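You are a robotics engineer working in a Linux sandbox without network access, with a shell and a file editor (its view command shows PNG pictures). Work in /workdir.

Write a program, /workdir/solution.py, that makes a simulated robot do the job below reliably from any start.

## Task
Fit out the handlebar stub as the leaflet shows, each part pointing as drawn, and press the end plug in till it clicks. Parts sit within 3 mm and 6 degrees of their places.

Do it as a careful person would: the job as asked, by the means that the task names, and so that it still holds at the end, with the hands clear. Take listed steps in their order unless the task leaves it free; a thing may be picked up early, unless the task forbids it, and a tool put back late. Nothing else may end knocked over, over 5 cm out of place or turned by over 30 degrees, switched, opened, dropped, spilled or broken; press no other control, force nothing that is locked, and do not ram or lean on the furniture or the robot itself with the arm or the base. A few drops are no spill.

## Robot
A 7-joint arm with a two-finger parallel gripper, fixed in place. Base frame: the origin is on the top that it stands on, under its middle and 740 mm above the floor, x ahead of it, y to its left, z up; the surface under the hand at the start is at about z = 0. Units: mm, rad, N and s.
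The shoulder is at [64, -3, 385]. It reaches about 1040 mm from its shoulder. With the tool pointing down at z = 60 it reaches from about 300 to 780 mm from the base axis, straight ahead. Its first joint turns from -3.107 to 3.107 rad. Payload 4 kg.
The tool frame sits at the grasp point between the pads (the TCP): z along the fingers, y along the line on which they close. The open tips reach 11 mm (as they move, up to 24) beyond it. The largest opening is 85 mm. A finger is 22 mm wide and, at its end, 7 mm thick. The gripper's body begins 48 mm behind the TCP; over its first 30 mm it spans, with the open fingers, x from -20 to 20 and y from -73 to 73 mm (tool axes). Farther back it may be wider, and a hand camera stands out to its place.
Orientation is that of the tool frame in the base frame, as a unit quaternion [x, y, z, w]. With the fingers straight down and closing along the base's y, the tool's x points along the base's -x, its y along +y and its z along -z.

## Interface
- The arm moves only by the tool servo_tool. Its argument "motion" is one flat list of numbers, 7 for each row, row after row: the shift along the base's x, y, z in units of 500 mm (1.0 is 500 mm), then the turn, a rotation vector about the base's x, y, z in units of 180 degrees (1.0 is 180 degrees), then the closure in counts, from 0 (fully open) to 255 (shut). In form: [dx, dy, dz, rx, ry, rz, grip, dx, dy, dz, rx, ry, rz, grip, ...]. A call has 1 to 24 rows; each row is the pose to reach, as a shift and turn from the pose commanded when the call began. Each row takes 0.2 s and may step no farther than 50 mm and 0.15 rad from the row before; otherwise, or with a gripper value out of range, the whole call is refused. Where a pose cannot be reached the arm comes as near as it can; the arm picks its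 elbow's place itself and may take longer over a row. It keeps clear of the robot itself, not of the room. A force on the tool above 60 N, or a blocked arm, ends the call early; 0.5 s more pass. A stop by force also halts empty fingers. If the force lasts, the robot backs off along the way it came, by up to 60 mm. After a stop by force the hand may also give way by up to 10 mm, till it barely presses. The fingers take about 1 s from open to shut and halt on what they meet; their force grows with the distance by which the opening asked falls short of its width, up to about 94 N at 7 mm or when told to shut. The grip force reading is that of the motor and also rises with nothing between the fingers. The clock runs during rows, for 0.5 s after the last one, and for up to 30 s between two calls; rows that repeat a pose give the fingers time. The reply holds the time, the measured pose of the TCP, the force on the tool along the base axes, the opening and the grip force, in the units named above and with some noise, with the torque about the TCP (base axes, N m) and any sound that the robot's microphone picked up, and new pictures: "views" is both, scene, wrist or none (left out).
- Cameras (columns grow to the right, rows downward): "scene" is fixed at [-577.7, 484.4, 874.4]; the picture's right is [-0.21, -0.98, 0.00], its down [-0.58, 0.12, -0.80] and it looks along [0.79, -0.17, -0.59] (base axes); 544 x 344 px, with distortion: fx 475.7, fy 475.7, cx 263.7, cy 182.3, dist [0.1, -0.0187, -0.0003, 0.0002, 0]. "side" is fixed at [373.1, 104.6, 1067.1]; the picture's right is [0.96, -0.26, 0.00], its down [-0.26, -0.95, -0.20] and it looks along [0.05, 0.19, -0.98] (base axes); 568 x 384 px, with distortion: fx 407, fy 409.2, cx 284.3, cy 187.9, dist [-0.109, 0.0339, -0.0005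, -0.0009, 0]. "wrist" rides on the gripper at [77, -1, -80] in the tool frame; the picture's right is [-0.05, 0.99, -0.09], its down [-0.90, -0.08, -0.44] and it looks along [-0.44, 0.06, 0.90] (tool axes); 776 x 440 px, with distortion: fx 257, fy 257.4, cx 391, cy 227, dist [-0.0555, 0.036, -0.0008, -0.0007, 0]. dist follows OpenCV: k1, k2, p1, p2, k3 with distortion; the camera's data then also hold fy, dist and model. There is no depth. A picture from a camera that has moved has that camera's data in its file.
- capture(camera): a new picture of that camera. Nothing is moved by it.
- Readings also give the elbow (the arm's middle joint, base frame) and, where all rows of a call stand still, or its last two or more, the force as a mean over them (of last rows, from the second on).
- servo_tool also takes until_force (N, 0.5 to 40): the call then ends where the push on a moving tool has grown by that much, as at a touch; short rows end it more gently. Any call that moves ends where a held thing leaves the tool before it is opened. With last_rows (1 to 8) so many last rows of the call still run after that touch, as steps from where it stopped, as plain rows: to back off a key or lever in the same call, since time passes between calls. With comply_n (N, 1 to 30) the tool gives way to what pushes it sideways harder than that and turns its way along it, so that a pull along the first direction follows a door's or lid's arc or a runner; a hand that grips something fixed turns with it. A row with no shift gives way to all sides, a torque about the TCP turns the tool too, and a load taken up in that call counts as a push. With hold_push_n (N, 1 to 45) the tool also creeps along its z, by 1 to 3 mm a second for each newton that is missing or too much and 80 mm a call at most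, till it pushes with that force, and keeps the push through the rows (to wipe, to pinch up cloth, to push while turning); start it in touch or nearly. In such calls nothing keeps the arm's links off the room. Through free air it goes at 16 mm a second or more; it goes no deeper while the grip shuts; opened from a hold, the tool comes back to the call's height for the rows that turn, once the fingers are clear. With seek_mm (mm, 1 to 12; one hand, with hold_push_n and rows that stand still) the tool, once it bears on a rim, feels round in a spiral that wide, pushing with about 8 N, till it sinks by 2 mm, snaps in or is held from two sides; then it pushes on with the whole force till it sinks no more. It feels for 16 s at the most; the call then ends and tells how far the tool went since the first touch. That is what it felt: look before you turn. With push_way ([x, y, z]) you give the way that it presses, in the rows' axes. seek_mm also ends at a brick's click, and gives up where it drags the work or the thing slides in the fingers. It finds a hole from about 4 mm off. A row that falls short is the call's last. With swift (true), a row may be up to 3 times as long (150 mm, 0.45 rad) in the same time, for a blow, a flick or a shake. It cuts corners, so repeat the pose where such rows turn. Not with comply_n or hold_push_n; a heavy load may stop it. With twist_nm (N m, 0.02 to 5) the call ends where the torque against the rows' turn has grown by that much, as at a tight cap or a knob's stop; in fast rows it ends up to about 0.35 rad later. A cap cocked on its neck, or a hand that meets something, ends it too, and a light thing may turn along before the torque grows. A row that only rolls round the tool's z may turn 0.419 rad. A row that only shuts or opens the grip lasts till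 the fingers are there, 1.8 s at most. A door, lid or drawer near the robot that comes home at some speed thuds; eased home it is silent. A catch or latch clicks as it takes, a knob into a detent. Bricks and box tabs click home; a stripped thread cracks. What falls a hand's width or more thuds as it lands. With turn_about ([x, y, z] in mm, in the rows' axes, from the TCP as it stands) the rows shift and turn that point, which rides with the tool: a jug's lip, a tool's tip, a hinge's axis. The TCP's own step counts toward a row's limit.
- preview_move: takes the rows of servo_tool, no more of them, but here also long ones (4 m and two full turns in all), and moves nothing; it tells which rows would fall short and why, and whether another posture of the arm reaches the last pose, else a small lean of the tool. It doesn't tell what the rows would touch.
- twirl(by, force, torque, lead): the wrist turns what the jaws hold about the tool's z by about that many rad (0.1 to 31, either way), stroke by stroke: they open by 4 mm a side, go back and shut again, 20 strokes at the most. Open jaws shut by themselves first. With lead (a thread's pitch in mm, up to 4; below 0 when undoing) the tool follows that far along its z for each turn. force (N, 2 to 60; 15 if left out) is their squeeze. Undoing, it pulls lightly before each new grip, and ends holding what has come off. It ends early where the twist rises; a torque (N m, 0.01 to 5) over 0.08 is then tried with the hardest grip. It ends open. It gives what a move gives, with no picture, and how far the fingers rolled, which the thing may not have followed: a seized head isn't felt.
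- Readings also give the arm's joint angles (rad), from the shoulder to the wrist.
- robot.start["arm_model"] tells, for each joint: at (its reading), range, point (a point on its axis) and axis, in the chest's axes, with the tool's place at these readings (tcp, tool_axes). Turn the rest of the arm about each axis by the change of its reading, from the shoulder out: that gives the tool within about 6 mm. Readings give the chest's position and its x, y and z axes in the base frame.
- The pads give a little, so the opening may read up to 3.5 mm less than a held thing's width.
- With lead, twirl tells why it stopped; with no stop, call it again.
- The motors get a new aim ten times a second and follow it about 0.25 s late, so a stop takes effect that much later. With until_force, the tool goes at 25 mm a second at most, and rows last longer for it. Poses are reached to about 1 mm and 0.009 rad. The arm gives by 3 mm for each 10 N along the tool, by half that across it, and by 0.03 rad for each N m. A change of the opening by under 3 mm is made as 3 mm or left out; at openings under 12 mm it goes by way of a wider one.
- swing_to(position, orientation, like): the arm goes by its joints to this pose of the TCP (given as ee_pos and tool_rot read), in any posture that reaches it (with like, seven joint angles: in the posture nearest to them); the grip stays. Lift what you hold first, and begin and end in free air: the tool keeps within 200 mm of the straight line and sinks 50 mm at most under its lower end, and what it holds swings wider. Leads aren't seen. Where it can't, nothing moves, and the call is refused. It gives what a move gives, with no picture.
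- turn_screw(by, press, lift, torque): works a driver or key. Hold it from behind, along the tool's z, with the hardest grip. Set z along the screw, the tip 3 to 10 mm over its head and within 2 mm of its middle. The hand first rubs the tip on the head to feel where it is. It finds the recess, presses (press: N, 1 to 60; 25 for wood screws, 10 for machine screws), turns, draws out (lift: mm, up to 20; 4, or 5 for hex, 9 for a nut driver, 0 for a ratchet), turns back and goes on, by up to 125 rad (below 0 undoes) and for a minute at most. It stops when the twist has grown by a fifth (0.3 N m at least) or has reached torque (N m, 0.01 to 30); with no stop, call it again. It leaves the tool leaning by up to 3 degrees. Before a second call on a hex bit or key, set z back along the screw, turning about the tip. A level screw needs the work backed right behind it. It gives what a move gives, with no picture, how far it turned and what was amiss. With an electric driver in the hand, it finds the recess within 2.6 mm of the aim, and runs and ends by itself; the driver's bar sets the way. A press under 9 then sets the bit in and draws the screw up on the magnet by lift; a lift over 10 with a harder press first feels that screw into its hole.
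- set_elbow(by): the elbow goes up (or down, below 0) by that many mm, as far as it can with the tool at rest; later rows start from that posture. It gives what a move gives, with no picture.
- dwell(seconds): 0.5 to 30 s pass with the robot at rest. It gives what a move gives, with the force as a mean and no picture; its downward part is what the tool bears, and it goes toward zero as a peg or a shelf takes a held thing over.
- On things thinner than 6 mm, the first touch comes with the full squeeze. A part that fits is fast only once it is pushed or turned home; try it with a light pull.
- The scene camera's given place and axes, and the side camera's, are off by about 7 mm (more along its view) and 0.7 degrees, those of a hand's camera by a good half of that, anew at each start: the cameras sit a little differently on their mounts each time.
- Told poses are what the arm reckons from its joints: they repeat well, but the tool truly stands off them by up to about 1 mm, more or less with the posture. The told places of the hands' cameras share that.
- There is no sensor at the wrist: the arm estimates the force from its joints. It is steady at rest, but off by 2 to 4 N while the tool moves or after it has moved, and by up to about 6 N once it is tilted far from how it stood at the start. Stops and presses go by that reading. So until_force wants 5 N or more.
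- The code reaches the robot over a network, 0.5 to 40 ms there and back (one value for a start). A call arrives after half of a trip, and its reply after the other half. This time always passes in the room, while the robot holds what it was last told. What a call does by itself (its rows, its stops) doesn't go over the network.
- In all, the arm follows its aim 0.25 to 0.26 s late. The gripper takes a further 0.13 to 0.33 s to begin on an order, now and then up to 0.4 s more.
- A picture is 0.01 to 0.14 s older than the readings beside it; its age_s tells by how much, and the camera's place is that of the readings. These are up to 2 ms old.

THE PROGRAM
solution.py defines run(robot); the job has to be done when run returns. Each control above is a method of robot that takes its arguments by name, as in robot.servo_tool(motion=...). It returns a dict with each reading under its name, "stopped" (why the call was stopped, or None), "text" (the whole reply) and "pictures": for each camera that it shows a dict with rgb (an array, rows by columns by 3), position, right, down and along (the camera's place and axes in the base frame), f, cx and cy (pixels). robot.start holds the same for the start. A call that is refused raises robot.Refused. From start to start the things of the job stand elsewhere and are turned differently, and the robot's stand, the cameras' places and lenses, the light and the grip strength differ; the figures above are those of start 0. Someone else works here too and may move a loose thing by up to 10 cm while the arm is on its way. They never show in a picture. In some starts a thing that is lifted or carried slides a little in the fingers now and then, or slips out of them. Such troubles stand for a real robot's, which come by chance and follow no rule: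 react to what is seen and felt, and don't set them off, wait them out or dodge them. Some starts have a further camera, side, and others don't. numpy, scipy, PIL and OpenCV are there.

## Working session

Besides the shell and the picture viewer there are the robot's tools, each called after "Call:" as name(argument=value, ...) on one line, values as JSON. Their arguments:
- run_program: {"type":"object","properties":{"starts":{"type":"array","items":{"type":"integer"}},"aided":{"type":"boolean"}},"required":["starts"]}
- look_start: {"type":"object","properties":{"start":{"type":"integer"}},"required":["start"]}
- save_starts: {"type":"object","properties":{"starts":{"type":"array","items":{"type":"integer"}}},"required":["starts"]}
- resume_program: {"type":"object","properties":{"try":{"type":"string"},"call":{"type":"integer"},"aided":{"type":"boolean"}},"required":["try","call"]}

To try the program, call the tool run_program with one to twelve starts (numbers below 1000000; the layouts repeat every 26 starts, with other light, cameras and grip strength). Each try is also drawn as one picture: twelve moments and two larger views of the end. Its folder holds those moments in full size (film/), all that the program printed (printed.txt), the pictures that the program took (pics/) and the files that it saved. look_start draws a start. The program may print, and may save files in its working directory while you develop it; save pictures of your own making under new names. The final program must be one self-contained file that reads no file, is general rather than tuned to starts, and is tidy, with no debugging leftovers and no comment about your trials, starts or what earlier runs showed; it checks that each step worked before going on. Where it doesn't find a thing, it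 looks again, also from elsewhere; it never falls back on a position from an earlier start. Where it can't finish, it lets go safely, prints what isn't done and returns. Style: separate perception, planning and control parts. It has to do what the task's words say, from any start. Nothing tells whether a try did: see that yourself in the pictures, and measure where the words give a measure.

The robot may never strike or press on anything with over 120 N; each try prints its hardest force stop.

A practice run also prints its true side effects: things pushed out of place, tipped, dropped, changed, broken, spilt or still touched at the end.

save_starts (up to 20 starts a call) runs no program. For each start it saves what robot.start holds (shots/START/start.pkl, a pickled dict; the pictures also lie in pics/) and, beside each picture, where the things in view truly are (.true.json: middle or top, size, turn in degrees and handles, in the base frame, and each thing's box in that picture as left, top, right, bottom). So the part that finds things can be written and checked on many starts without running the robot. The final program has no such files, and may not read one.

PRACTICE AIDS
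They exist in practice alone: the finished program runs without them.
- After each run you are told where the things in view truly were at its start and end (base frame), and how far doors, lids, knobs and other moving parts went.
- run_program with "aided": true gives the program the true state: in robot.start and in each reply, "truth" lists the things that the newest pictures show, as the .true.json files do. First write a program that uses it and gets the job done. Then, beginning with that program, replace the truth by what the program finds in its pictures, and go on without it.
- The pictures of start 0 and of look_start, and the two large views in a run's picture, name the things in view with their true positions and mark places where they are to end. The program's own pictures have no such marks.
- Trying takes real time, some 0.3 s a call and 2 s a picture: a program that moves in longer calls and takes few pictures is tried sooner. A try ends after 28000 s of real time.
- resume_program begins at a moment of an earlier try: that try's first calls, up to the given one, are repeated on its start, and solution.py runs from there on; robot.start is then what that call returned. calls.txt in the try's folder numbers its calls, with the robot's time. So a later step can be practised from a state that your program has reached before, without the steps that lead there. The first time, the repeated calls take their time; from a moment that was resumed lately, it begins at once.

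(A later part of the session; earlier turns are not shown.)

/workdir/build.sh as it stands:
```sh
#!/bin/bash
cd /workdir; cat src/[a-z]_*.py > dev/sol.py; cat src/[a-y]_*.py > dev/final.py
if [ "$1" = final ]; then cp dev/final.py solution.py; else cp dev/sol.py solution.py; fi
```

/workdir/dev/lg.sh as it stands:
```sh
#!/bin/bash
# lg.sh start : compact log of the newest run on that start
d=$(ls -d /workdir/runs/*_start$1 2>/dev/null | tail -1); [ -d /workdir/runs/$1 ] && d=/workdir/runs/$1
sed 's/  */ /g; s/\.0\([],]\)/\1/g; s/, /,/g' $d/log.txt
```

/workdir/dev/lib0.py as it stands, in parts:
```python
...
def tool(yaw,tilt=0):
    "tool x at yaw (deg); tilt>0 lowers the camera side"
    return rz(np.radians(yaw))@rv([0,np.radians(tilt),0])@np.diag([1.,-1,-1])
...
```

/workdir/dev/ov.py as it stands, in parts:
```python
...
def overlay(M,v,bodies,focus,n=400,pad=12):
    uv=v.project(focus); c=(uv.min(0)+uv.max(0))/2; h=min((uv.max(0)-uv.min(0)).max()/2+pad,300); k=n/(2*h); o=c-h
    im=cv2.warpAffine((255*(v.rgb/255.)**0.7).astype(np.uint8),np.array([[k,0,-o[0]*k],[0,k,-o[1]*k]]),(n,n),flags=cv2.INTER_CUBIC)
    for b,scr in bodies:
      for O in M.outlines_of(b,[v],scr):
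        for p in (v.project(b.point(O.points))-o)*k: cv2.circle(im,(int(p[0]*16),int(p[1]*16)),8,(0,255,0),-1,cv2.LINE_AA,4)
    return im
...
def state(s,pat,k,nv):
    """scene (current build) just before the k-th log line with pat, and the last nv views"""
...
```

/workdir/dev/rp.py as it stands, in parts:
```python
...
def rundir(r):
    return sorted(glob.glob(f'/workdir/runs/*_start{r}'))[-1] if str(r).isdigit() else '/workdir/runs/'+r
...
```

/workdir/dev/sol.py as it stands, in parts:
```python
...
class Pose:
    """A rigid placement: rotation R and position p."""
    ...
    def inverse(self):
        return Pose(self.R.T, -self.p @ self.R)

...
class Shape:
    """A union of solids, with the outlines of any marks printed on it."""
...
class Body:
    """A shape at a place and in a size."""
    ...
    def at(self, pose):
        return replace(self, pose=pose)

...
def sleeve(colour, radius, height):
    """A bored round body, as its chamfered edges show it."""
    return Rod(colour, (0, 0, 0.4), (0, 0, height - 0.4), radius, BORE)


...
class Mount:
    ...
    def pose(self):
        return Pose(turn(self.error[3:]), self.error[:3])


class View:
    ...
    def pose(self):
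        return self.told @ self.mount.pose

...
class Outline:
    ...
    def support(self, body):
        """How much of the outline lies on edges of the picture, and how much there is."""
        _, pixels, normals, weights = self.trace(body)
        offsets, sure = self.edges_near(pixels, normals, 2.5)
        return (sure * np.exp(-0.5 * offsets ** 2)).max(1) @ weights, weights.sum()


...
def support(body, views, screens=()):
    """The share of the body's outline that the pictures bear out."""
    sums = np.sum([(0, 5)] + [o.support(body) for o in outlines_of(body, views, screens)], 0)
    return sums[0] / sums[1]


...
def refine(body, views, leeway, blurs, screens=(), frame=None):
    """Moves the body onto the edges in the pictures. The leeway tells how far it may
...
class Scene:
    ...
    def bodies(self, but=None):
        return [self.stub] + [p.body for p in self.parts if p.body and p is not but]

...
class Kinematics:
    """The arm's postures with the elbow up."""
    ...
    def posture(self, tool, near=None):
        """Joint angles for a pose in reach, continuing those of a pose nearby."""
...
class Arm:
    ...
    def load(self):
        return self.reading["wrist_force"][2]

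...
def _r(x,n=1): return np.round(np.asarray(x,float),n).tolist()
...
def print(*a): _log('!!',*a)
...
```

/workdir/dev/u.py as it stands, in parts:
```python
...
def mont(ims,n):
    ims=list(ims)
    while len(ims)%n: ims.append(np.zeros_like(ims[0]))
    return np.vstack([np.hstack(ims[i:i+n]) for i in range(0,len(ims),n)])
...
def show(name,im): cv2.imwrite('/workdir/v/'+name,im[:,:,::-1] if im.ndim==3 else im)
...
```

```bash
cd /workdir && for s in 11 12 13; do echo == $s; dev/lg.sh $s | grep -B1 "follow hand rubber" | grep -v '^--' | cut -c1-150 | head -24; done
```

```text
== 11
 #430 1070s servo 1r [0,0,0] -> [388.2,-196.8,312] F [-2,-1,1] w 26.5 2.1 PIC 
 follow hand rubber grip d [-3.8,0.5,4.8] rot [-0.2,0.9,-1.5] sup 0.32>0.55 | err [-3.4,3.2,-4.5] yaw 0.0 tilt 1/0
 #434 1074s servo 1r [0,0,0] -> [391.3,-200.4,317] F [-0,-1,-0] w 26.5 2.5 PIC 
 follow hand rubber grip d [-0,0.1,0] rot [-0,-0,-0] sup 0.54>0.54 | err [-3.5,4.1,-5.5] yaw 0.0 tilt 0/1
 #436 1076s servo 1r [0,0,0] -> [391.1,-200.2,286.5] F [-1,-0,1] w 26.5 2.4 PIC 
 follow hand rubber grip d [-0.1,0.2,-0] rot [-0,-0,-0] sup 0.53>0.54 | err [-2.8,4.2,-4.9] yaw 0.0 tilt 0/1
 #439 1082s servo 1r [0,0,0] -> [391.6,-200.8,274.8] F [-2,-1,2] w 26.5 2.3 PIC 
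 follow hand rubber grip d [-0.1,-0.1,-0] rot [0,-0,0] sup 0.50>0.52 | err [-3.5,3.7,-8.6] yaw 0.0 tilt 0/1
== 12
 #357 919s servo 1r [0,0,0] -> [244.4,449,338.6] F [-0,-1,1] w 30.0 7.1 PIC 
 follow hand rubber grip d [-1.3,-0.1,6.8] rot [2.3,1.2,-0.6] sup 0.36>0.66 | err [-5.6,2.7,-3.4] yaw 0.0 tilt 1/180
 #360 924s servo 1r [0,0,0] -> [248.4,445.9,342.3] F [-0,-0,3] w 30.0 7.9 PIC 
 follow hand rubber grip d [0.1,0.1,0] rot [-0,-0,0.1] sup 0.61>0.66 | err [-5,3.5,-3.1] yaw 0.0 tilt 0/179
 #429 1097s servo 1r [0,0,0] -> [244.5,449,338.5] F [-0,0,2] w 28.3 12.5 PIC 
 follow hand rubber grip d [-1.8,0,13.7] rot [-0.6,2.8,0.2] sup 0.26>0.62 | err [-9,5.7,-4.4] yaw 0.0 tilt 3/0
 #432 1102s servo 1r [0,0,0] -> [253.4,444,343.9] F [-2,-1,2] w 28.3 12.5 PIC 
 follow hand rubber grip d [-0,-0,0] rot [0,-0,-0] sup 0.61>0.62 | err [-8.9,5.2,-5.5] yaw 0.0 tilt 0/3
 #480 1218s servo 1r [0,0,0] -> [244.8,449.1,338.9] F [-1,-1,2] w 30.0 7.4 PIC 
 follow hand rubber grip d [-1.6,0.2,6.9] rot [0.7,0.8,-0.4] sup 0.34>0.67 | err [-4.6,3.3,-3.4] yaw 0.0 tilt 2/0
 #483 1223s servo 1r [0,0,0] -> [249.4,446.4,341.7] F [-1,1,2] w 30.0 7.2 PIC 
 follow hand rubber grip d [0,-0.1,0] rot [0,-0,0] sup 0.65>0.67 | err [-4.9,2.6,-3.1] yaw 0.0 tilt 0/1
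 #510 1290s servo 1r [0,0,0] -> [407.1,496.5,350] F [1,-2,-1] w 30.0 6.4 PIC 
 follow hand rubber grip d [-3.8,-0.5,7.3] rot [0.3,0.2,0.2] sup 0.22>0.59 | err [4.1,-4.6,-4.2] yaw 0.0 tilt 0/1
 #514 1294s servo 1r [0,0,0] -> [402.4,500.8,355] F [1,-1,-2] w 30.0 6.7 PIC 
 follow hand rubber grip d [-0,-0.1,-0] rot [0,-0,-0] sup 0.58>0.58 | err [3.9,-5.4,-4.1] yaw 0.0 tilt 0/2
 #516 1296s servo 1r [0,0,0] -> [402.5,500.8,325] F [2,-1,-1] w 30.0 6.7 PIC 
 follow hand rubber grip d [-0,-0,0] rot [-0,-0,0] sup 0.57>0.57 | err [4,-4.4,-4.1] yaw 0.0 tilt 0/2
 #520 1304s servo 1r [0,0,0] -> [401.3,502.3,315.6] F [-1,-2,10] w 30.0 6.7 PIC 
 follow hand rubber grip d [-0.1,-0.1,-0] rot [0.1,-0,-0] sup 0.59>0.60 | err [4,-4.8,-4.5] yaw 0.0 tilt 0/3
== 13
 #568 1432s servo 1r [0,0,0] -> [201.6,557.5,330.1] F [1,1,-0] w 27.1 5.2 PIC 
 follow hand rubber grip d [-3.7,0.4,4.2] rot [-0.1,1,-1.4] sup 0.31>0.54 | err [-3.3,-3.6,-4.3] yaw 0.0 tilt 1/0
 #572 1437s servo 1r [0,0,0] -> [205.6,561.1,334.1] F [1,0,0] w 27.1 5.9 PIC 
 follow hand rubber grip d [-0,0,-0] rot [0,-0,-0] sup 0.55>0.55 | err [-3.4,-3.9,-4.1] yaw 0.0 tilt 0/1
 #574 1439s servo 1r [0,0,0] -> [205.5,561.2,304.1] F [0,1,0] w 27.1 6.2 PIC 
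 follow hand rubber grip d [0,0,0.1] rot [0,-0,-0] sup 0.55>0.55 | err [-3.4,-3.8,-4.2] yaw 0.0 tilt 0/1
 #578 1446s servo 1r [0,0,0] -> [205.9,561.7,293.1] F [2,1,4] w 27.1 5.1 PIC 
 follow hand rubber grip d [-0.3,-0,-0.1] rot [-0,-0.1,0] sup 0.46>0.51 | err [-3,-3.2,-7.1] yaw 0.0 tilt 0/3
 #594 1473s servo 1r [0,0,0] -> [26.5,522.3,368.8] F [1,1,-0] w 30.0 31.1 PIC 
 follow hand rubber grip d [1.6,-0,-24] rot [0.3,-3.8,-2.3] sup 0.13>0.56 | err [-1.8,-0.1,-1.5] yaw 0.0 tilt 4/5
 #644 1595s servo 1r [0,0,0] -> [439.1,488.5,326.1] F [1,1,-2] w 26.7 5.4 PIC 
 follow hand rubber grip d [-4.5,-0.1,4.8] rot [-1,-2.3,0.7] sup 0.35>0.61 | err [2.2,3.4,-5.4] yaw 0.0 tilt 2/0
 #647 1598s servo 1r [0,0,0] -> [436.6,484.5,331.8] F [1,1,-2] w 26.7 5.5 PIC 
 follow hand rubber grip d [0,-0,0] rot [0,-0,-0] sup 0.60>0.61 | err [2.6,4,-5] yaw 0.0 tilt 0/2
 #672 1658s servo 1r [0,0,0] -> [201.9,557.3,330] F [2,0,0] w 26.7 5.0 PIC 
 follow hand rubber grip d [-3.8,0.3,4.4] rot [-0.2,0.7,0] sup 0.38>0.57 | err [-2.9,-3.7,-4.7] yaw 0.0 tilt 1/0
 #676 1663s servo 1r [0,0,0] -> [202.9,562,333.4] F [2,-0,0] w 26.7 5.4 PIC 
 follow hand rubber grip d [-0,0.1,0] rot [-0,-0,-0] sup 0.48>0.48 | err [-1.2,-4.5,-4.3] yaw 0.0 tilt 0/1
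 #678 1666s servo 1r [0,0,0] -> [202.9,562.1,303.9] F [1,0,0] w 26.7 5.3 PIC 
 follow hand rubber grip d [0,0.1,0] rot [-0,0,-0] sup 0.48>0.48 | err [-1.1,-4.4,-4.8] yaw 0.0 tilt 0/1
 #682 1673s servo 1r [0,0,0] -> [203,562.2,290.7] F [2,-0,5] w 27.1 6.0 PIC 
 follow hand rubber grip d [-0.1,0.1,-0] rot [-0.1,-0,-0] sup 0.36>0.37 | err [-1.4,-4.4,-8.9] yaw 0.0 tilt 0/1
 #700 1702s servo 1r [0,0,0] -> [25.7,524.1,368.2] F [2,1,0] w 32.7 60.8 PIC 
 follow hand rubber grip LOST d [0,0,0] rot [0,0,0] sup 0.12>0.12 | err [-14.7,-7.3,-35.4] yaw 0.0 tilt 0/1
```

```bash
cd /workdir && ./build.sh && cd dev && cat > t25.py <<'E'
from ov import *
ims=[]
for s,k in ((11,1),(12,1),(12,7),(13,1)):
    N,sc,V=state(s,'follow hand rubber',k,1); v=V[0]; part,g=sc.held; tool=v.hand.pose
    rec=[r for r in pickle.load(open(rundir(s)+'/rec.pkl','rb')) if not isinstance(r[2],str)]; w=rec[v.n][2]['grip_width']
    body=part.body.at(tool@g.tool.inverse()); others=sc.bodies(part)
    class Aff(N.Pose):
        def local(s,p): return (np.asarray(p)-s.p)@np.linalg.inv(s.R).T
    y=g.tool.R[:,1]; x=np.cross(y,N.Z); print(s,'w',w,'ratio',w/31/body.scale)
    tab={}
    for ky in np.arange(0.82,1.01,0.02):
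        for kx in np.arange(0.96,1.2,0.03):
            r=N.sleeve('black',15.5,96); r.frame=Aff(np.eye(3)+(ky-1)*np.outer(y,y)+(kx-1)*np.outer(x,x),r.frame.p)
            b=N.Body(N.Shape(r),body.pose,body.scale); b=N.refine(b,[v],(0.15,0.15,0.15,.002,.002,.002),(2,1.2,.8),others,tool); tab[round(ky,2),round(kx,2)]=(N.support(b,[v],others),b)
    best=sorted(tab,key=lambda k:-tab[k][0])[:4]; print([(float(k[0]),float(k[1]),round(float(tab[k][0]),2),N._r(tool.R.T@(tab[k][1].pose.p-body.pose.p))) for k in best])
    b=tab[best[0]][1]; ims+= [overlay(N,v,[],b.corners),overlay(N,v,[(b,others)],b.corners)]
show('a.jpg',mont(ims,4))
E
timeout 570 python t25.py
```

```text
11 w 26.5 ratio 0.8979397963944215
[(0.92, 0.99, 0.67, [-0.1, 0.3, -0.1]), (0.92, 0.96, 0.66, [-0.1, 0.3, -0.2]), (0.92, 1.02, 0.65, [-0.2, 0.3, -0.1]), (0.9, 0.99, 0.65, [0.0, 0.3, -0.1])]
12 w 30.0 ratio 0.9002307885992378
[(0.92, 0.99, 0.79, [-0.1, -0.2, -0.0]), (0.92, 1.02, 0.79, [-0.1, -0.2, 0.1]), (0.94, 0.99, 0.77, [-0.1, -0.2, 0.2]), (0.92, 0.96, 0.77, [-0.0, -0.2, -0.2])]
12 w 30.0 ratio 0.9002307885992378
[(0.92, 0.99, 0.52, [0.0, -0.2, 0.1]), (0.92, 1.02, 0.52, [-0.1, -0.2, 0.0]), (0.92, 0.96, 0.52, [0.2, -0.2, 0.1]), (0.92, 1.05, 0.52, [-0.2, -0.2, 0.0])]Traceback (most recent call last):
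  File "/workdir/dev/t25.py", line 4, in <module>
    N,sc,V=state(s,'follow hand rubber',k,1); v=V[0]; part,g=sc.held; tool=v.hand.pose
                                                      ^^^^^^
TypeError: cannot unpack non-iterable NoneType object
```

```bash
cd /workdir/dev && sed -i 's/,(13,1))/)/; s/np.arange(0.82,1.01,0.02)/[(w+0.7)\/31\/body.scale]/; s/np.arange(0.96,1.2,0.03)/[1.0]/; s/mont(ims,4)/mont(ims[:2]+ims[4:],4)/' t25.py && timeout 570 python t25.py
```

```text
11 w 26.5 ratio 0.8979397963944215
[(0.92, 1.0, 0.66, [-0.2, 0.3, -0.1])]
12 w 30.0 ratio 0.9002307885992378
[(0.92, 1.0, 0.79, [-0.1, -0.2, 0.1])]
12 w 30.0 ratio 0.9002307885992378
[(0.92, 1.0, 0.53, [-0.0, -0.2, 0.0])]
```

View /workdir/v/a.jpg

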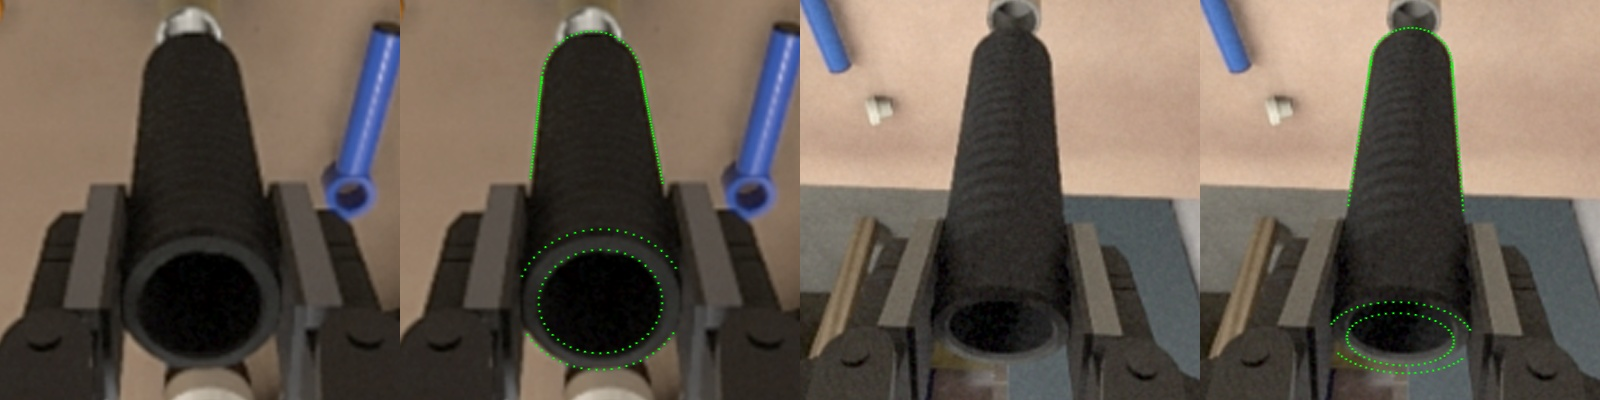

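```bash
cd /workdir/dev && cat > t25.py <<'E'
from ov import *
ims=[]
for s,k in ((11,1),(12,1),(12,3),(12,7)):
    N,sc,V=state(s,'follow hand rubber',k,1); v=V[0]; part,g=sc.held; tool=v.hand.pose
    rec=[r for r in pickle.load(open(rundir(s)+'/rec.pkl','rb')) if not isinstance(r[2],str)]; w=rec[v.n][2]['grip_width']
    body=part.body.at(tool@g.tool.inverse()); others=sc.bodies(part)
    class Aff(N.Pose):
        def local(s,p): return (np.asarray(p)-s.p)@np.linalg.inv(s.R).T
    y=g.tool.R[:,1]; x=np.cross(y,N.Z); r0=w/31/body.scale; print(s,'w',w,'ratio',r0)
    tab={}
    for ky in r0+np.arange(-0.01,0.051,0.01):
        for kx in (ky-0.03,ky,ky+0.03,1):
            r=N.sleeve('black',15.5,96); r.frame=Aff(np.eye(3)+(ky-1)*np.outer(y,y)+(kx-1)*np.outer(x,x),r.frame.p)
            b=N.Body(N.Shape(r),body.pose,body.scale); b=N.refine(b,[v],(0.3,0.15,0.3,.002,.002,.002),(3,2,1.2,.8),others,tool); tab[round(ky,3),round(kx,3)]=(N.support(b,[v],others),b)
    best=sorted(tab,key=lambda k:-tab[k][0])[:4]; print([(float(k[0]),float(k[1]),round(float(tab[k][0]),2),N._r(tool.R.T@(tab[k][1].pose.p-body.pose.p))) for k in best])
    b=tab[best[0]][1]; ims+= [overlay(N,v,[(b,others)],b.corners)]
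show('a.jpg',mont(ims,4))
E
timeout 570 python t25.py
```

```text
11 w 26.5 ratio 0.8979397963944215
[(0.918, 0.948, 0.67, [-0.0, 0.3, -0.4]), (0.918, 1.0, 0.67, [-0.2, 0.3, -0.2]), (0.908, 1.0, 0.67, [-0.1, 0.3, -0.3]), (0.928, 0.958, 0.66, [-0.2, 0.3, -0.3])]
12 w 30.0 ratio 0.9002307885992378
[(0.93, 1.0, 0.8, [-0.2, -0.2, 0.2]), (0.92, 1.0, 0.79, [-0.1, -0.2, 0.0]), (0.94, 1.0, 0.79, [-0.2, -0.2, 0.4]), (0.93, 0.96, 0.77, [-0.1, -0.2, -0.2])]
12 w 28.3 ratio 0.8492177105786144
[(0.879, 1.0, 0.8, [-0.1, 0.2, 0.3]), (0.869, 1.0, 0.79, [-0.0, 0.2, 0.1]), (0.889, 1.0, 0.78, [-0.2, 0.2, 0.5]), (0.859, 1.0, 0.76, [0.0, 0.2, -0.1])]
12 w 30.0 ratio 0.9002307885992378
[(0.91, 0.88, 0.58, [1.1, -0.2, 0.9]), (0.91, 0.91, 0.58, [1.0, -0.2, 1.0]), (0.92, 0.95, 0.58, [0.7, -0.2, 1.1]), (0.92, 0.89, 0.58, [0.9, -0.2, 0.9])]
```

View /workdir/v/a.jpg

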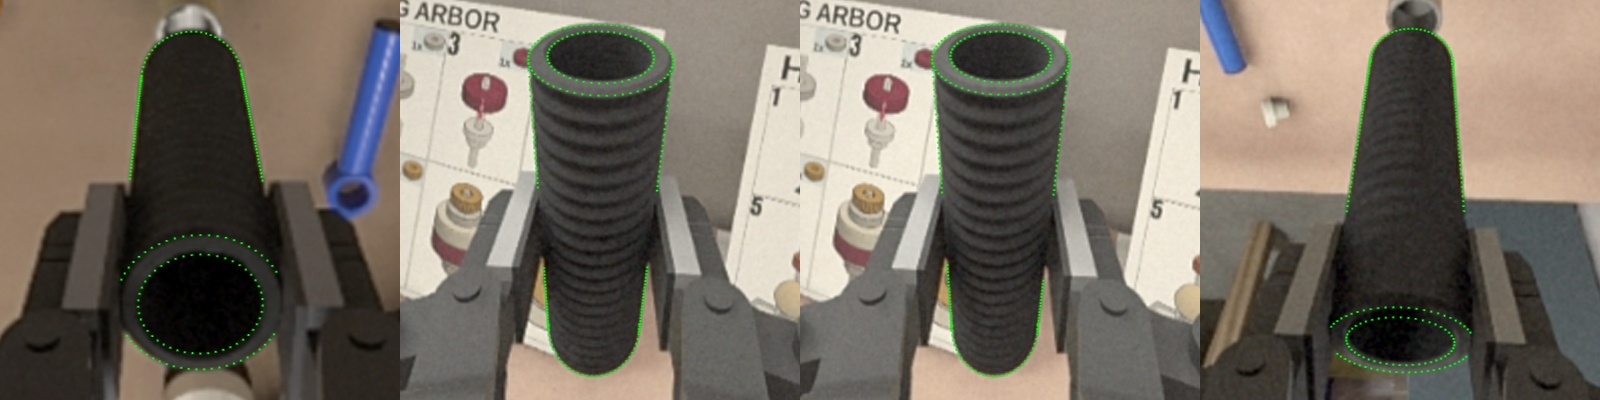

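```bash
cd /workdir && dev/lg.sh 12 | grep -B4 -A3 "didn't come clear" | cut -c1-220; echo; dev/lg.sh 10 | awk '/PLAN bell SHIFT/{f=1} f' | grep -v "follow stub" | head -60 | cut -c1-250
```

```text
 #532 1322s servo 5r [-2.4,2.9,-0] -> [406.4,497.4,280.7] F [2,-3,-0] w 32.5 25.3 
!! Step 5,rubber grip: it stuck on the tube.
 #533 1325s servo 8r [0,0,109.4] -> [409.1,500.7,281.8] F [4,1,-5] w 32.5 27.6 stopped in row 8: the arm was blocked; the commanded pose is now the measured one 
 #534 1326s servo 3r [0,0,0] -> [408.9,500.9,281.8] F [-0,-0,-1] w 42.8 0.1 
!! Step 5,rubber grip: the hand didn't come clear.
 #535 1329s servo 8r [-0.2,0.2,108.3] -> [407.5,499.5,389.7] F [1,0,-1] w 42.8 0.1 
 #536 1331s servo 3r [0,0,0] -> [407.3,499.7,390.3] F [2,-1,-1] w 85.1 0.1 
 #537 1333s swing -> [381,491.6,354.2] F [1,0,-1] w 85.1 0.1 
--
 #842 2039s servo 19r [0,0,-18] 8 -> [410.7,493.7,251.7] F [1,-0,0] w 0.0 37.2 touch 
 #843 2041s servo 8r [-0.5,-0.7,-6.7] 8 -> [410.4,492.7,251.2] F [-1,-1,8] w 0.0 37.0 
 #844 2043s servo 8r [0,0,0] 25 -> [410.3,492.7,248.3] F [-4,-7,26] w 0.0 36.5 snap 
 #845 2045s servo 4r [0,0,49.5] -> [409.8,492.5,281.5] F [0,-0,1] w 0.0 37.7 
!! Step 8,end plug: the hand didn't come clear.
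 #846 2046s servo 2r [0,0,16.3] -> [409.8,492.1,298.4] F [1,-1,1] w 0.0 37.2 
 #847 2048s servo 3r [0,0,0] -> [409.8,492.1,297.5] F [0,-1,1] w 85.1 0.1 
 #848 2050s swing -> [372.9,477.4,299.9] F [-0,0,0] w 85.1 0.0 

PLAN bell SHIFT [[0,-22,29] w35 lean 20 open 53 n2 c1.57 at [562,269,34] tilt 83] [[0,-22,29] w35 lean -63 open 53 n2 c0.46 at [271,393,-5] tilt 0] 13.9s
 #267 686s swing -> [518.4,275.5,314.8] F [1,-1,-1] w 85.2 0.1 
 #268 688s swing -> [560.5,295,317.3] F [1,-1,-1] w 85.2 0.1 
 #269 691s swing -> [578.3,301.2,304.4] F [-1,-1,-1] w 85.2 0.1 
 #270 693s servo 3r [0,0,0] -> [578.3,301.2,304.4] F [-1,-1,-1] w 53.2 0.1 
 #271 694s servo 4r [0,0,-75.9] -> [578.2,300.4,228.9] F [-2,-0,-0] w 53.2 0.0 
 #272 695s servo 1r [0,0,0] -> [578.3,300.5,229] F [-2,-0,-1] w 53.2 0.0 PIC 
 follow lying bell d [-0,-0,-0.1] rot [0.3,-0.1,-0.5] sup 0.64>0.65 | err [-100.4,-174,7.8] yaw -148.0 tilt 83/0
 #273 697s servo 5r [0.3,-0.1,-99.9] -> [578.7,301,129.1] F [-0,-1,1] w 53.2 0.1 
 #274 697s servo 1r [0,0,0] -> [578.7,301.1,129.1] F [-1,-1,0] w 53.2 0.2 PIC 
 follow lying bell d [-0.2,-0,-0.1] rot [0.2,0.1,-0.7] sup 0.69>0.70 | err [-100.4,-174.1,7.7] yaw -148.6 tilt 83/0
 #275 701s servo 16r [0.2,-0.2,-60.1] 10 -> [578.6,300.7,68.7] F [2,-0,1] w 53.2 0.0 
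 #276 702s servo 1r [0,0,0] -> [578.5,300.8,68.7] F [2,-0,1] w 53.2 0.1 PIC 
 follow lying bell d [-0,-0,-0.1] rot [0.1,0,-0.2] sup 0.70>0.70 | err [-100.3,-174.2,7.7] yaw -148.8 tilt 83/0
 #277 705s servo 11r [0.1,-0.1,-40] 10 -> [578.6,300.9,28.7] F [1,1,-0] w 53.2 0.0 
 #278 706s servo 1r [0,0,0] -> [578.6,300.9,28.9] F [1,1,-0] w 53.2 0.0 PIC 
 follow lying bell d [0.2,0.1,0.1] rot [-0.2,-0.2,0.1] sup 0.68>0.71 | err [-100.1,-174.1,7.8] yaw -148.7 tilt 83/0
 #279 708s servo 3r [0,0,0] -> [578.6,301,29.2] F [1,1,-0] w 36.5 50.5 
 set_down [[0,-22,29] w35 lean -63 open 53 n2 c0.46 at [271,393,-5] tilt 0]
 #280 713s servo 19r [-0.7,0.1,276] -> [578.1,300.1,303.9] F [-0,-0,-2] w 36.5 50.8 
 REFUSED swing_to it found no way there; nothing moved
 #281 716s servo 17r [-108,37.2,43.3] -> [505.8,325,334.9] F [1,-0,-1] w 36.5 50.3 SHORT 
!! Step 3,bell: a swing didn't reach its end.
 set_down [[0,-21,29] w35 lean -63 open 53 n2 c0.90 at [225,393,-5] tilt 0]
 REFUSED swing_to it found no way there; nothing moved
 #282 722s servo 16r [-83.4,31.6,57.5] -> [426.6,355.9,389.7] F [0,-1,-1] w 36.5 50.6 SHORT 
 #283 726s swing -> [358.4,366.5,409.2] F [-3,1,-2] w 36.5 50.9 
 #284 730s swing -> [303,379.7,369.1] F [-1,-1,-5] w 36.5 50.3 
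 REFUSED swing_to it found no way there; nothing moved
 #285 733s servo 13r [-69.1,12.6,-62.5] -> [233.8,393,306.5] F [2,-1,-6] w 35.5 37.9 
 #286 734s servo 1r [0,0,0] -> [233.8,393,306.6] F [2,-1,-6] w 35.5 38.4 PIC 
 follow hand bell d [0.4,0.9,-3.2] rot [0.9,-1.8,-1.8] sup 0.34>0.72 | err [-434.6,-65.8,276.8] yaw 151.7 tilt 2/0
 #287 737s servo 9r [1.6,-0.1,-177.6] -> [234.9,392.6,129] F [-0,0,-5] w 35.5 38.3 
 #288 739s servo 24r [0,0,-93.1] 10 -> [234.8,392.9,100.8] F [-0,1,-4] w 35.5 37.4 SHORT 
 #289 740s servo 18r [0.4,-0.5,-68.7] 10 -> [235.1,392.6,98.8] F [-0,1,-3] w 35.5 38.0 SHORT 
 #290 742s servo 3r [0,0,0] -> [235.1,392.6,98.8] F [-0,1,-3] w 53.2 0.1 
 forget bell
 #291 745s servo 14r [0,0,206.5] -> [235.2,392.5,305.5] F [0,1,-4] w 53.2 0.1 
 #292 747s servo 3r [0,0,0] -> [235.3,392.5,305.6] F [0,2,-3] w 85.2 0.0 
 REFUSED swing_to it found no way there; nothing moved
 #293 750s servo 15r [9.2,-48.2,61.9] -> [244.3,343.7,368.1] F [1,-2,-3] w 85.2 0.0 
 REFUSED swing_to it found no way there; nothing moved
 #294 753s servo 13r [-11.2,-28.3,34.5] -> [233.2,315.7,402.4] F [0,0,-3] w 85.2 0.1 
 REFUSED swing_to it found no way there; nothing moved
 #295 756s servo 12r [-21.3,-3.6,-7.3] -> [211.5,312.9,394.8] F [1,-1,-3] w 85.2 0.0 
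 REFUSED swing_to it found no way there; nothing moved
 #296 759s servo 13r [-20.3,19.9,-34.5] -> [191.3,332.7,360.3] F [1,-1,-0] w 85.2 0.0 
 #297 763s swing -> [181.5,369.5,325.7] F [0,-0,-0] w 85.2 0.2 
 #298 764s servo 1r [0,0,0] -> [181.5,369.3,325.5] F [0,-1,-1] w 85.2 0.1 PIC 
 #299 767s swing -> [212.4,384.3,329.3] F [0,0,1] w 85.2 0.0 
 #300 770s swing -> [245,397,331.1] F [-1,-1,-0] w 85.2 0.0 
 #301 773s swing -> [279,407.7,329.2] F [-1,-1,0] w 85.2 0.0 
 #302 776s swing -> [313.6,415.8,324.8] F [-1,0,-0] w 85.2 0.1 
 #303 776s servo 1r [0,0,0] -> [313.7,415.7,324.8] F [-1,1,-0] w 85.2 0.1 PIC 
 #304 779s swing -> [292.2,372,327.1] F [-1,1,-0] w 85.2 0.1 
 #305 782s swing -> [271.2,326.8,325.4] F [-0,0,0] w 85.2 0.2 
 #306 783s servo 1r [0,0,0] -> [271.2,326.8,325.2] F [-0,-0,0] w 85.2 0.0 PIC 
 locate bell [266.6,405.4,8.5] yaw 34.0 up [0.98,-0.04,0.19] 0.57 0.6s | err [-412.7,-70.3,-2.4] yaw 94.0 tilt 79/0
PLAN NONE 5.4s
PLAN bell DRAG [[1,-13,12] w61 lean -5 open 79 n2 c0.00 at [267,405,9] tilt 79] [[1,-13,12] w61 lean -5 open 79 n2 c0.00 at [215,435,9] tilt 79] 3.4s
```

```bash
cd /workdir/dev && cat > t26.py <<'E'
from rp import *
import sol as N
np.set_printoptions(precision=2,suppress=True,linewidth=200)
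rec=pickle.load(open(rundir(sys.argv[1])+'/rec.pkl','rb')); K=N.Kinematics(rec[0][2]); a,b=int(sys.argv[2]),int(sys.argv[3]); n=-1
print(K.limits.T, K.upper,K.fore,K.hand,K.spans)
for name,k,r in rec:
    n+=not isinstance(r,str)
    if a<=n<=b:
        if isinstance(r,str): print('  REF like',np.array(k['like']),np.array(k['position'])); continue
        T=N.Pose(N.Rotation.from_quat(r['tool_rot']).as_matrix(),r['ee_pos'])
        print(n,name[:5],np.array(r['joint angles']),np.array(r['ee_pos']),'z',T.R[:,2],'like' if 'like' in k else '',np.array(k['like']) if 'like' in k else '', r['text'][:150] if 'reach' in r['text'] else '')
E
python t26.py 10 279 297
```

```text
[[-3.05 -2.2  -3.05  0.03 -3.05 -2.04 -3.05]
 [ 3.05  2.2   3.05  2.53  3.05  2.04  3.05]] 420.7680876626952 314.3499036949796 309.5000986388991 (np.float64(255.74666479295033), np.float64(724.1179913576748))
279 servo [ 0.6   1.38 -0.01  0.67  0.16  1.41  0.42] [578.6 301.   29.2] z [-0.17 -0.29 -0.94]   
280 servo [ 0.6   1.11 -0.01  0.38  0.17  1.96  0.51] [578.1 300.1 303.9] z [-0.17 -0.29 -0.94]   
  REF like [ 0.63  1.07 -0.01  0.63 -0.1   1.95  1.18] [470.24 337.96 348.03]
281 servo [ 0.58  1.05 -0.14  0.46  0.07  2.05  0.91] [505.8 325.  334.9] z [-0.35 -0.2  -0.91]   time_s: 715.6
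ee_pos: [505.8, 325.0, 334.9]
tool_rot: [0.692, 0.691, -0.2, -0.055]
wrist_force: [0.8, -0.2, -1.3]
wrist_torque: [0.02, 0.15, -0.05]
gr
  REF like [ 0.89  0.95 -0.11  0.84  0.33  1.86  0.03] [422.37 356.6  392.39]
282 servo [ 1.07  0.92  0.52  0.65 -0.04  2.05  0.36] [426.6 355.9 389.7] z [-0.08 -0.5  -0.86]   time_s: 722.4
ee_pos: [426.6, 355.9, 389.7]
tool_rot: [0.841, 0.472, -0.164, 0.208]
wrist_force: [0.0, -1.0, -1.2]
wrist_torque: [0.1, 0.12, -0.08]
gr
283 swing [ 1.26  0.74  0.06  1.05  0.56  1.87 -0.65] [358.4 366.5 409.2] z [ 0.34 -0.62 -0.71] like [ 1.2   0.84 -0.07  1.23  0.59  1.67 -0.86] 
284 swing [ 1.5   0.64 -0.05  1.54  0.85  1.58 -1.62] [303.  379.7 369.1] z [ 0.72 -0.41 -0.55] like [ 1.51  0.74 -0.04  1.61  0.86  1.47 -1.74] 
  REF like [ 1.82  0.64  0.    1.99  1.12  1.28 -2.62] [233.59 392.58 306.75]
285 servo [ 1.81  0.64 -0.01  1.99  1.13  1.28 -2.63] [233.8 393.  306.5] z [ 0.89  0.   -0.46]   
286 servo [ 1.81  0.64 -0.01  1.99  1.13  1.28 -2.63] [233.8 393.  306.6] z [ 0.89  0.   -0.46]   
287 servo [ 1.85  1.11  0.04  1.92  1.23  1.14 -3.04] [234.9 392.6 129. ] z [ 0.91 -0.02 -0.42]   
288 servo [ 1.89  1.18  0.09  1.89  1.22  1.08 -3.06] [234.8 392.9 100.8] z [ 0.91 -0.01 -0.42]   time_s: 739.1
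ee_pos: [234.8, 392.9, 100.8]
tool_rot: [0.843, -0.017, 0.537, -0.002]
wrist_force: [-0.5, 0.7, -3.7]
wrist_torque: [-0.22, -0.6, -0.26]
289 servo [ 1.89  1.19  0.09  1.89  1.22  1.07 -3.06] [235.1 392.6  98.8] z [ 0.91 -0.01 -0.42]   time_s: 740.1
ee_pos: [235.1, 392.6, 98.8]
tool_rot: [0.843, -0.017, 0.537, -0.002]
wrist_force: [-0.3, 0.7, -3.2]
wrist_torque: [-0.08, -0.58, -0.27]
290 servo [ 1.89  1.19  0.09  1.89  1.22  1.07 -3.06] [235.1 392.6  98.8] z [ 0.91 -0.01 -0.42]   
291 servo [ 1.85  0.67  0.04  1.98  1.11  1.29 -2.66] [235.2 392.5 305.5] z [ 0.9  -0.01 -0.43]   
292 servo [ 1.85  0.67  0.04  1.98  1.11  1.29 -2.66] [235.3 392.5 305.6] z [ 0.9  -0.01 -0.43]   
  REF like [ 1.72  0.6   0.03  1.93  0.88  1.25 -1.67] [244.31 344.44 367.23]
293 servo [ 1.59  0.46 -0.15  1.85  0.89  1.46 -1.55] [244.3 343.7 368.1] z [ 0.78 -0.22 -0.59]   
  REF like [ 1.59  0.53  0.02  1.89  0.64  1.22 -0.67] [233.15 316.13 401.72]
294 servo [ 1.36  0.36 -0.29  1.71  0.67  1.58 -0.55] [233.2 315.7 402.4] z [ 0.57 -0.33 -0.75]   
  REF like [1.46 0.45 0.02 1.85 0.41 1.19 0.32] [211.83 312.49 394.45]
295 servo [ 1.14  0.35 -0.44  1.63  0.49  1.57  0.32] [211.5 312.9 394.8] z [ 0.34 -0.34 -0.88]   
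  REF like [1.33 0.38 0.01 1.81 0.17 1.15 1.31] [191.56 332.37 359.92]
296 servo [ 0.88  0.37 -0.61  1.67  0.34  1.4   1.14] [191.3 332.7 360.3] z [ 0.11 -0.22 -0.97]   
297 swing [ 1.15  0.31 -0.08  1.76 -0.04  1.12  2.28] [181.5 369.5 325.7] z [-0.07 -0.03 -1.  ] like [ 1.2   0.31  0.    1.76 -0.06  1.12  2.31] 
```

```bash
cd /workdir/dev && cat > t27.py <<'E'
from rp import *
import sol as N, glob,os
np.set_printoptions(precision=2,suppress=True,linewidth=200)
ok=[]
for d in sorted(glob.glob('/workdir/runs/0*'))[-45:]:
    if not os.path.exists(d+'/rec.pkl'): continue
    try: rec=pickle.load(open(d+'/rec.pkl','rb'))
    except Exception: continue
    K=N.Kinematics(rec[0][2]); n=-1; last=None; shown=0
    for name,k,r in rec:
        n+=not isinstance(r,str)
        if name=='swing_to' and 'like' in k:
            T=N.Pose(N.Rotation.from_quat(k['orientation']).as_matrix(),k['position']); q=K.posture(T,np.array(k['like']))
            if isinstance(r,str):
                shown+=1
                if shown<5 or (abs(q[5])<2.0 and max(q[0],last[0])<1.6): print(os.path.basename(d),n,'from',last,'to',q,r[:30])
            else: ok.append(r['joint angles'])
        if not isinstance(r,str): last=np.array(r['joint angles'])
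ok=np.array(ok); print(len(ok),ok.min(0),ok.max(0)); print(ok[np.argsort(-ok[:,0])[:12]])
E
python t27.py
```

```text
010_start0 34 from [ 0.34  0.26  0.07  2.1  -0.64  0.59 -1.79] to [1.12 0.27 0.   2.08 0.63 0.66 1.63] it found no way there; nothing
010_start5 34 from [ 0.22  1.12 -0.02  0.41 -0.41  1.62 -1.57] to [1.16 0.16 0.   2.18 0.63 0.74 1.47] it found no way there; nothing
012_start5 35 from [-0.11  0.88 -2.06  1.99  0.79  1.59  1.67] to [ 0.79  0.05  0.    1.91 -0.1   1.13  3.83] it found no way there; nothing
015_start0 167 from [ 1.2   0.62  0.02  1.23  0.    1.32 -1.3 ] to [ 1.55  0.34 -0.    1.69 -0.03  1.09 -0.3 ] it found no way there; nothing
015_start0 204 from [ 1.36  0.4  -0.05  1.48  0.    1.39  1.13] to [ 1.63  0.32 -0.    1.61 -0.04  1.36  2.01] it found no way there; nothing
015_start0 204 from [ 1.36  0.4  -0.05  1.48  0.    1.39  1.13] to [ 1.63  0.31  0.    1.61 -0.03  1.37  2.01] it found no way there; nothing
015_start0 204 from [ 1.36  0.4  -0.05  1.48  0.    1.39  1.13] to [ 1.63  0.31  0.    1.61 -0.03  1.37  2.01] it found no way there; nothing
015_start2 274 from [ 1.64  0.46  0.04  1.53 -0.05  1.12 -0.02] to [ 2.07  0.24  0.    1.88 -0.06  0.96  0.73] it found no way there; nothing
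015_start2 274 from [ 1.64  0.46  0.04  1.53 -0.05  1.12 -0.02] to [ 1.89  0.24  0.    1.88  0.06  0.96 -0.73] it found no way there; nothing
015_start2 274 from [ 1.64  0.46  0.04  1.53 -0.05  1.12 -0.02] to [ 1.7   0.34 -0.    1.71 -0.    1.09 -0.78] it found no way there; nothing
015_start3 47 from [ 0.63  1.17 -0.02  0.35  0.56  1.35  2.  ] to [0.49 1.04 0.   0.37 0.24 1.5  1.15] it found no way there; nothing
015_start3 47 from [ 0.63  1.17 -0.02  0.35  0.56  1.35  2.  ] to [0.49 1.04 0.   0.37 0.24 1.5  1.14] it found no way there; nothing
015_start3 47 from [ 0.63  1.17 -0.02  0.35  0.56  1.35  2.  ] to [0.49 1.04 0.   0.37 0.24 1.5  1.14] it found no way there; nothing
015_start3 47 from [ 0.63  1.17 -0.02  0.35  0.56  1.35  2.  ] to [0.49 1.04 0.   0.37 0.24 1.5  1.14] it found no way there; nothing
015_start3 47 from [ 0.63  1.17 -0.02  0.35  0.56  1.35  2.  ] to [0.49 1.04 0.   0.37 0.24 1.5  1.14] it found no way there; nothing
015_start3 47 from [ 0.63  1.17 -0.02  0.35  0.56  1.35  2.  ] to [0.49 1.04 0.   0.37 0.24 1.5  1.14] it found no way there; nothing
015_start3 47 from [ 0.63  1.17 -0.02  0.35  0.56  1.35  2.  ] to [0.49 1.04 0.   0.37 0.24 1.5  1.14] it found no way there; nothing
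015_start3 47 from [ 0.63  1.17 -0.02  0.35  0.56  1.35  2.  ] to [0.49 1.04 0.   0.37 0.24 1.5  1.14] it found no way there; nothing
015_start3 47 from [ 0.63  1.17 -0.02  0.35  0.56  1.35  2.  ] to [0.49 1.04 0.   0.37 0.24 1.5  1.14] it found no way there; nothing
015_start3 47 from [ 0.63  1.17 -0.02  0.35  0.56  1.35  2.  ] to [0.49 1.04 0.   0.37 0.24 1.5  1.14] it found no way there; nothing
015_start3 47 from [ 0.63  1.17 -0.02  0.35  0.56  1.35  2.  ] to [0.49 1.04 0.   0.37 0.24 1.5  1.14] it found no way there; nothing
015_start3 47 from [ 0.63  1.17 -0.02  0.35  0.56  1.35  2.  ] to [0.49 1.04 0.   0.37 0.24 1.5  1.14] it found no way there; nothing
015_start3 47 from [ 0.63  1.17 -0.02  0.35  0.56  1.35  2.  ] to [0.49 1.04 0.   0.37 0.24 1.5  1.14] it found no way there; nothing
015_start3 47 from [ 0.63  1.17 -0.02  0.35  0.56  1.35  2.  ] to [0.49 1.04 0.   0.37 0.24 1.5  1.14] it found no way there; nothing
015_start3 47 from [ 0.63  1.17 -0.02  0.35  0.56  1.35  2.  ] to [0.49 1.04 0.   0.37 0.24 1.5  1.14] it found no way there; nothing
015_start3 47 from [ 0.63  1.17 -0.02  0.35  0.56  1.35  2.  ] to [0.49 1.04 0.   0.37 0.24 1.5  1.14] it found no way there; nothing
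015_start3 47 from [ 0.63  1.17 -0.02  0.35  0.56  1.35  2.  ] to [0.49 1.04 0.   0.37 0.24 1.5  1.14] it found no way there; nothing
015_start3 47 from [ 0.63  1.17 -0.02  0.35  0.56  1.35  2.  ] to [0.49 1.04 0.   0.37 0.24 1.5  1.14] it found no way there; nothing
015_start3 47 from [ 0.63  1.17 -0.02  0.35  0.56  1.35  2.  ] to [0.49 1.04 0.   0.37 0.24 1.5  1.14] it found no way there; nothing
015_start3 47 from [ 0.63  1.17 -0.02  0.35  0.56  1.35  2.  ] to [0.49 1.04 0.   0.37 0.24 1.5  1.14] it found no way there; nothing
015_start3 47 from [ 0.63  1.17 -0.02  0.35  0.56  1.35  2.  ] to [0.49 1.04 0.   0.37 0.24 1.5  1.14] it found no way there; nothing
015_start3 47 from [ 0.63  1.17 -0.02  0.35  0.56  1.35  2.  ] to [0.49 1.04 0.   0.37 0.24 1.5  1.14] it found no way there; nothing
015_start3 47 from [ 0.63  1.17 -0.02  0.35  0.56  1.35  2.  ] to [0.49 1.04 0.   0.37 0.24 1.5  1.14] it found no way there; nothing
015_start3 47 from [ 0.63  1.17 -0.02  0.35  0.56  1.35  2.  ] to [0.49 1.04 0.   0.37 0.24 1.5  1.14] it found no way there; nothing
016_start0 225 from [ 1.36  0.15 -0.06  1.96 -0.06  1.03  1.5 ] to [ 1.41  0.22  0.    1.88 -0.06  0.99  0.73] it found no way there; nothing
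016_start0 336 from [ 1.34  0.15 -0.08  1.96 -0.06  1.03  1.5 ] to [ 1.41  0.22  0.    1.88 -0.06  0.99  0.73] it found no way there; nothing
016_start0 447 from [ 1.35  0.15 -0.07  1.96 -0.06  1.03  1.5 ] to [ 1.41  0.22  0.    1.88 -0.06  0.99  0.73] it found no way there; nothing
016_start0 558 from [ 1.36  0.15 -0.06  1.96 -0.06  1.02  1.5 ] to [ 1.41  0.22  0.    1.88 -0.06  0.99  0.73] it found no way there; nothing
016_start0 669 from [ 1.34  0.15 -0.08  1.96 -0.05  1.03  1.5 ] to [ 1.41  0.22  0.    1.88 -0.06  0.99  0.73] it found no way there; nothing
016_start0 780 from [ 1.34  0.16 -0.09  1.96 -0.05  1.03  1.5 ] to [ 1.41  0.22  0.    1.88 -0.06  0.99  0.73] it found no way there; nothing
016_start0 891 from [ 1.33  0.15 -0.1   1.96 -0.05  1.03  1.49] to [ 1.41  0.22  0.    1.88 -0.06  0.99  0.73] it found no way there; nothing
016_start0 1002 from [ 1.37  0.15 -0.05  1.96 -0.06  1.03  1.5 ] to [ 1.41  0.22  0.    1.88 -0.06  0.99  0.73] it found no way there; nothing
016_start0 1113 from [ 1.34  0.15 -0.09  1.96 -0.05  1.03  1.49] to [ 1.41  0.22  0.    1.88 -0.06  0.99  0.73] it found no way there; nothing
016_start0 1224 from [ 1.37  0.15 -0.04  1.96 -0.06  1.03  1.51] to [ 1.41  0.22  0.    1.88 -0.06  0.99  0.73] it found no way there; nothing
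016_start0 1335 from [ 1.36  0.15 -0.07  1.96 -0.06  1.03  1.5 ] to [ 1.41  0.22  0.    1.88 -0.06  0.99  0.73] it found no way there; nothing
016_start0 1446 from [ 1.38  0.15 -0.04  1.96 -0.07  1.03  1.51] to [ 1.41  0.22  0.    1.88 -0.06  0.99  0.73] it found no way there; nothing
016_start0 1557 from [ 1.36  0.16 -0.06  1.96 -0.06  1.03  1.5 ] to [ 1.41  0.22  0.    1.88 -0.06  0.99  0.73] it found no way there; nothing
016_start0 1668 from [ 1.4   0.15 -0.02  1.96 -0.07  1.03  1.51] to [ 1.41  0.22  0.    1.88 -0.06  0.99  0.73] it found no way there; nothing
016_start0 1779 from [ 1.36  0.15 -0.06  1.96 -0.06  1.02  1.5 ] to [ 1.41  0.22  0.    1.88 -0.06  0.99  0.73] it found no way there; nothing
016_start0 1890 from [ 1.37  0.15 -0.04  1.96 -0.07  1.03  1.51] to [ 1.41  0.22  0.    1.88 -0.06  0.99  0.73] it found no way there; nothing
016_start0 2001 from [ 1.32  0.15 -0.11  1.96 -0.04  1.03  1.49] to [ 1.41  0.22  0.    1.88 -0.06  0.99  0.73] it found no way there; nothing
016_start0 2112 from [ 1.33  0.15 -0.09  1.96 -0.05  1.03  1.49] to [ 1.41  0.22  0.    1.88 -0.06  0.99  0.73] it found no way there; nothing
016_start0 2223 from [ 1.32  0.15 -0.11  1.96 -0.05  1.02  1.49] to [ 1.41  0.22  0.    1.88 -0.06  0.99  0.73] it found no way there; nothing
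016_start0 2334 from [ 1.33  0.15 -0.1   1.96 -0.05  1.03  1.5 ] to [ 1.41  0.22  0.    1.88 -0.06  0.99  0.73] it found no way there; nothing
016_start0 2445 from [ 1.33  0.15 -0.09  1.96 -0.05  1.03  1.49] to [ 1.41  0.22  0.    1.88 -0.06  0.99  0.73] it found no way there; nothing
016_start3 47 from [0.63 1.17 0.   0.34 0.55 1.35 2.  ] to [ 0.48  1.04 -0.    0.37  0.25  1.5   1.14] it found no way there; nothing
016_start3 48 from [ 0.47  1.04 -0.07  0.37  0.31  1.5   1.13] to [ 0.34  1.   -0.    0.37 -0.04  1.6   0.18] it found no way there; nothing
016_start3 49 from [ 0.32  1.   -0.14  0.36  0.08  1.6   0.16] to [ 0.19  0.97 -0.    0.52 -0.32  1.5  -0.79] it found no way there; nothing
020_start10 293 from [0.53 1.03 0.01 0.64 0.17 2.03 0.33] to [ 0.51  1.    0.    0.88 -0.33  1.98 -0.45] it found no way there; nothing
021_start10 280 from [ 0.6   1.11 -0.01  0.38  0.17  1.96  0.51] to [ 0.63  1.07  0.    0.41 -0.12  2.17  1.16] it found no way there; nothing
021_start10 281 from [ 0.58  1.05 -0.14  0.46  0.07  2.05  0.91] to [0.93 0.91 0.   0.62 0.29 2.1  0.15] it found no way there; nothing
021_start10 284 from [ 1.5   0.64 -0.05  1.54  0.85  1.58 -1.62] to [ 1.82  0.64  0.    1.99  1.12  1.28 -2.62] it found no way there; nothing
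021_start10 292 from [ 1.85  0.67  0.04  1.98  1.11  1.29 -2.66] to [ 1.7   0.46 -0.    1.86  0.85  1.41 -1.51] it found no way there; nothing
021_start10 293 from [ 1.59  0.46 -0.15  1.85  0.89  1.46 -1.55] to [ 1.58  0.34 -0.    1.72  0.61  1.52 -0.47] it found no way there; nothing
021_start10 294 from [ 1.36  0.36 -0.29  1.71  0.67  1.58 -0.55] to [ 1.45  0.31 -0.    1.65  0.38  1.51  0.45] it found no way there; nothing
021_start10 295 from [ 1.14  0.35 -0.44  1.63  0.49  1.57  0.32] to [ 1.33  0.3  -0.    1.68  0.16  1.35  1.35] it found no way there; nothing
021_start11 536 from [-0.23 -0.2  -0.04  2.33  0.06  1.05 -2.18] to [-0.33 -0.2   0.    2.31  0.04  1.08 -1.31] it found no way there; nothing
021_start11 537 from [-0.1  -0.21  0.19  2.32  0.08  1.08 -1.38] to [-0.49 -0.21  0.    2.3   0.01  1.09 -0.43] it found no way there; nothing
021_start11 538 from [ 0.01 -0.24  0.38  2.31  0.11  1.1  -0.59] to [-0.64 -0.2   0.    2.3  -0.02  1.09  0.46] it found no way there; nothing
021_start11 539 from [ 0.14 -0.28  0.59  2.32  0.15  1.1   0.18] to [-0.79 -0.19  0.    2.31 -0.04  1.07  1.34] it found no way there; nothing
021_start11 540 from [ 0.37 -0.37  0.84  2.32  0.24  1.12  0.85] to [-0.94 -0.18  0.    2.32 -0.07  1.05  2.23] it found no way there; nothing
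021_start13 117 from [ 1.54  0.47 -0.06  1.4   0.04  1.28  1.62] to [ 1.63  0.41  0.    1.48 -0.    1.26  2.63] it found no way there; nothing
021_start13 182 from [ 1.57  0.5  -0.07  1.54  0.45  0.99  0.96] to [1.8  0.53 0.   1.61 0.51 0.84 1.79] it found no way there; nothing
021_start13 337 from [ 1.31  0.41 -0.07  1.72 -0.7   1.17  1.49] to [ 1.71  0.5   0.    1.47 -0.06  1.23  2.31] it found no way there; nothing
021_start13 346 from [ 1.58  0.5   0.01  1.46  0.05  1.23 -2.3 ] to [ 1.86  0.4   0.    1.94  0.93  0.5  -1.49] it found no way there; nothing
021_start13 388 from [ 1.59  0.56 -0.01  1.35  0.07  1.23 -1.53] to [ 1.6   0.49  0.    1.48  0.06  1.22 -2.31] it found no way there; nothing
021_start13 435 from [ 1.59  0.56 -0.02  1.36  0.07  1.23 -1.53] to [ 1.6   0.48  0.    1.49  0.06  1.22 -2.31] it found no way there; nothing
10704 [-1.72 -0.27 -2.06  0.2  -1.52 -1.02 -2.95] [1.69 1.21 0.76 2.47 2.27 2.04 3.01]
[[ 1.69  0.65 -0.03  1.19 -0.04  1.24  0.73]
 [ 1.68  0.65 -0.05  1.19 -0.02  1.24  0.73]
 [ 1.66  0.67 -0.03  1.17 -0.04  1.25  0.73]
 [ 1.66  1.01 -0.02  0.86  0.68  1.71  0.97]
 [ 1.66  1.07  0.03  0.72  0.61  1.81  0.98]
 [ 1.66  1.07  0.03  0.72  0.61  1.81  0.97]
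 [ 1.65  0.52 -0.04  1.35 -0.01  1.3   0.29]
 [ 1.65  0.52 -0.01  1.3  -0.01  1.32 -0.69]
 [ 1.65  0.54  0.02  1.25 -0.    1.35 -1.68]
 [ 1.64  0.46  0.04  1.53 -0.05  1.12 -0.02]
 [ 1.64  0.59 -0.06  1.3  -0.03  1.25  1.5 ]
 [ 1.64  0.54  0.03  1.24 -0.04  1.35 -1.08]]
```

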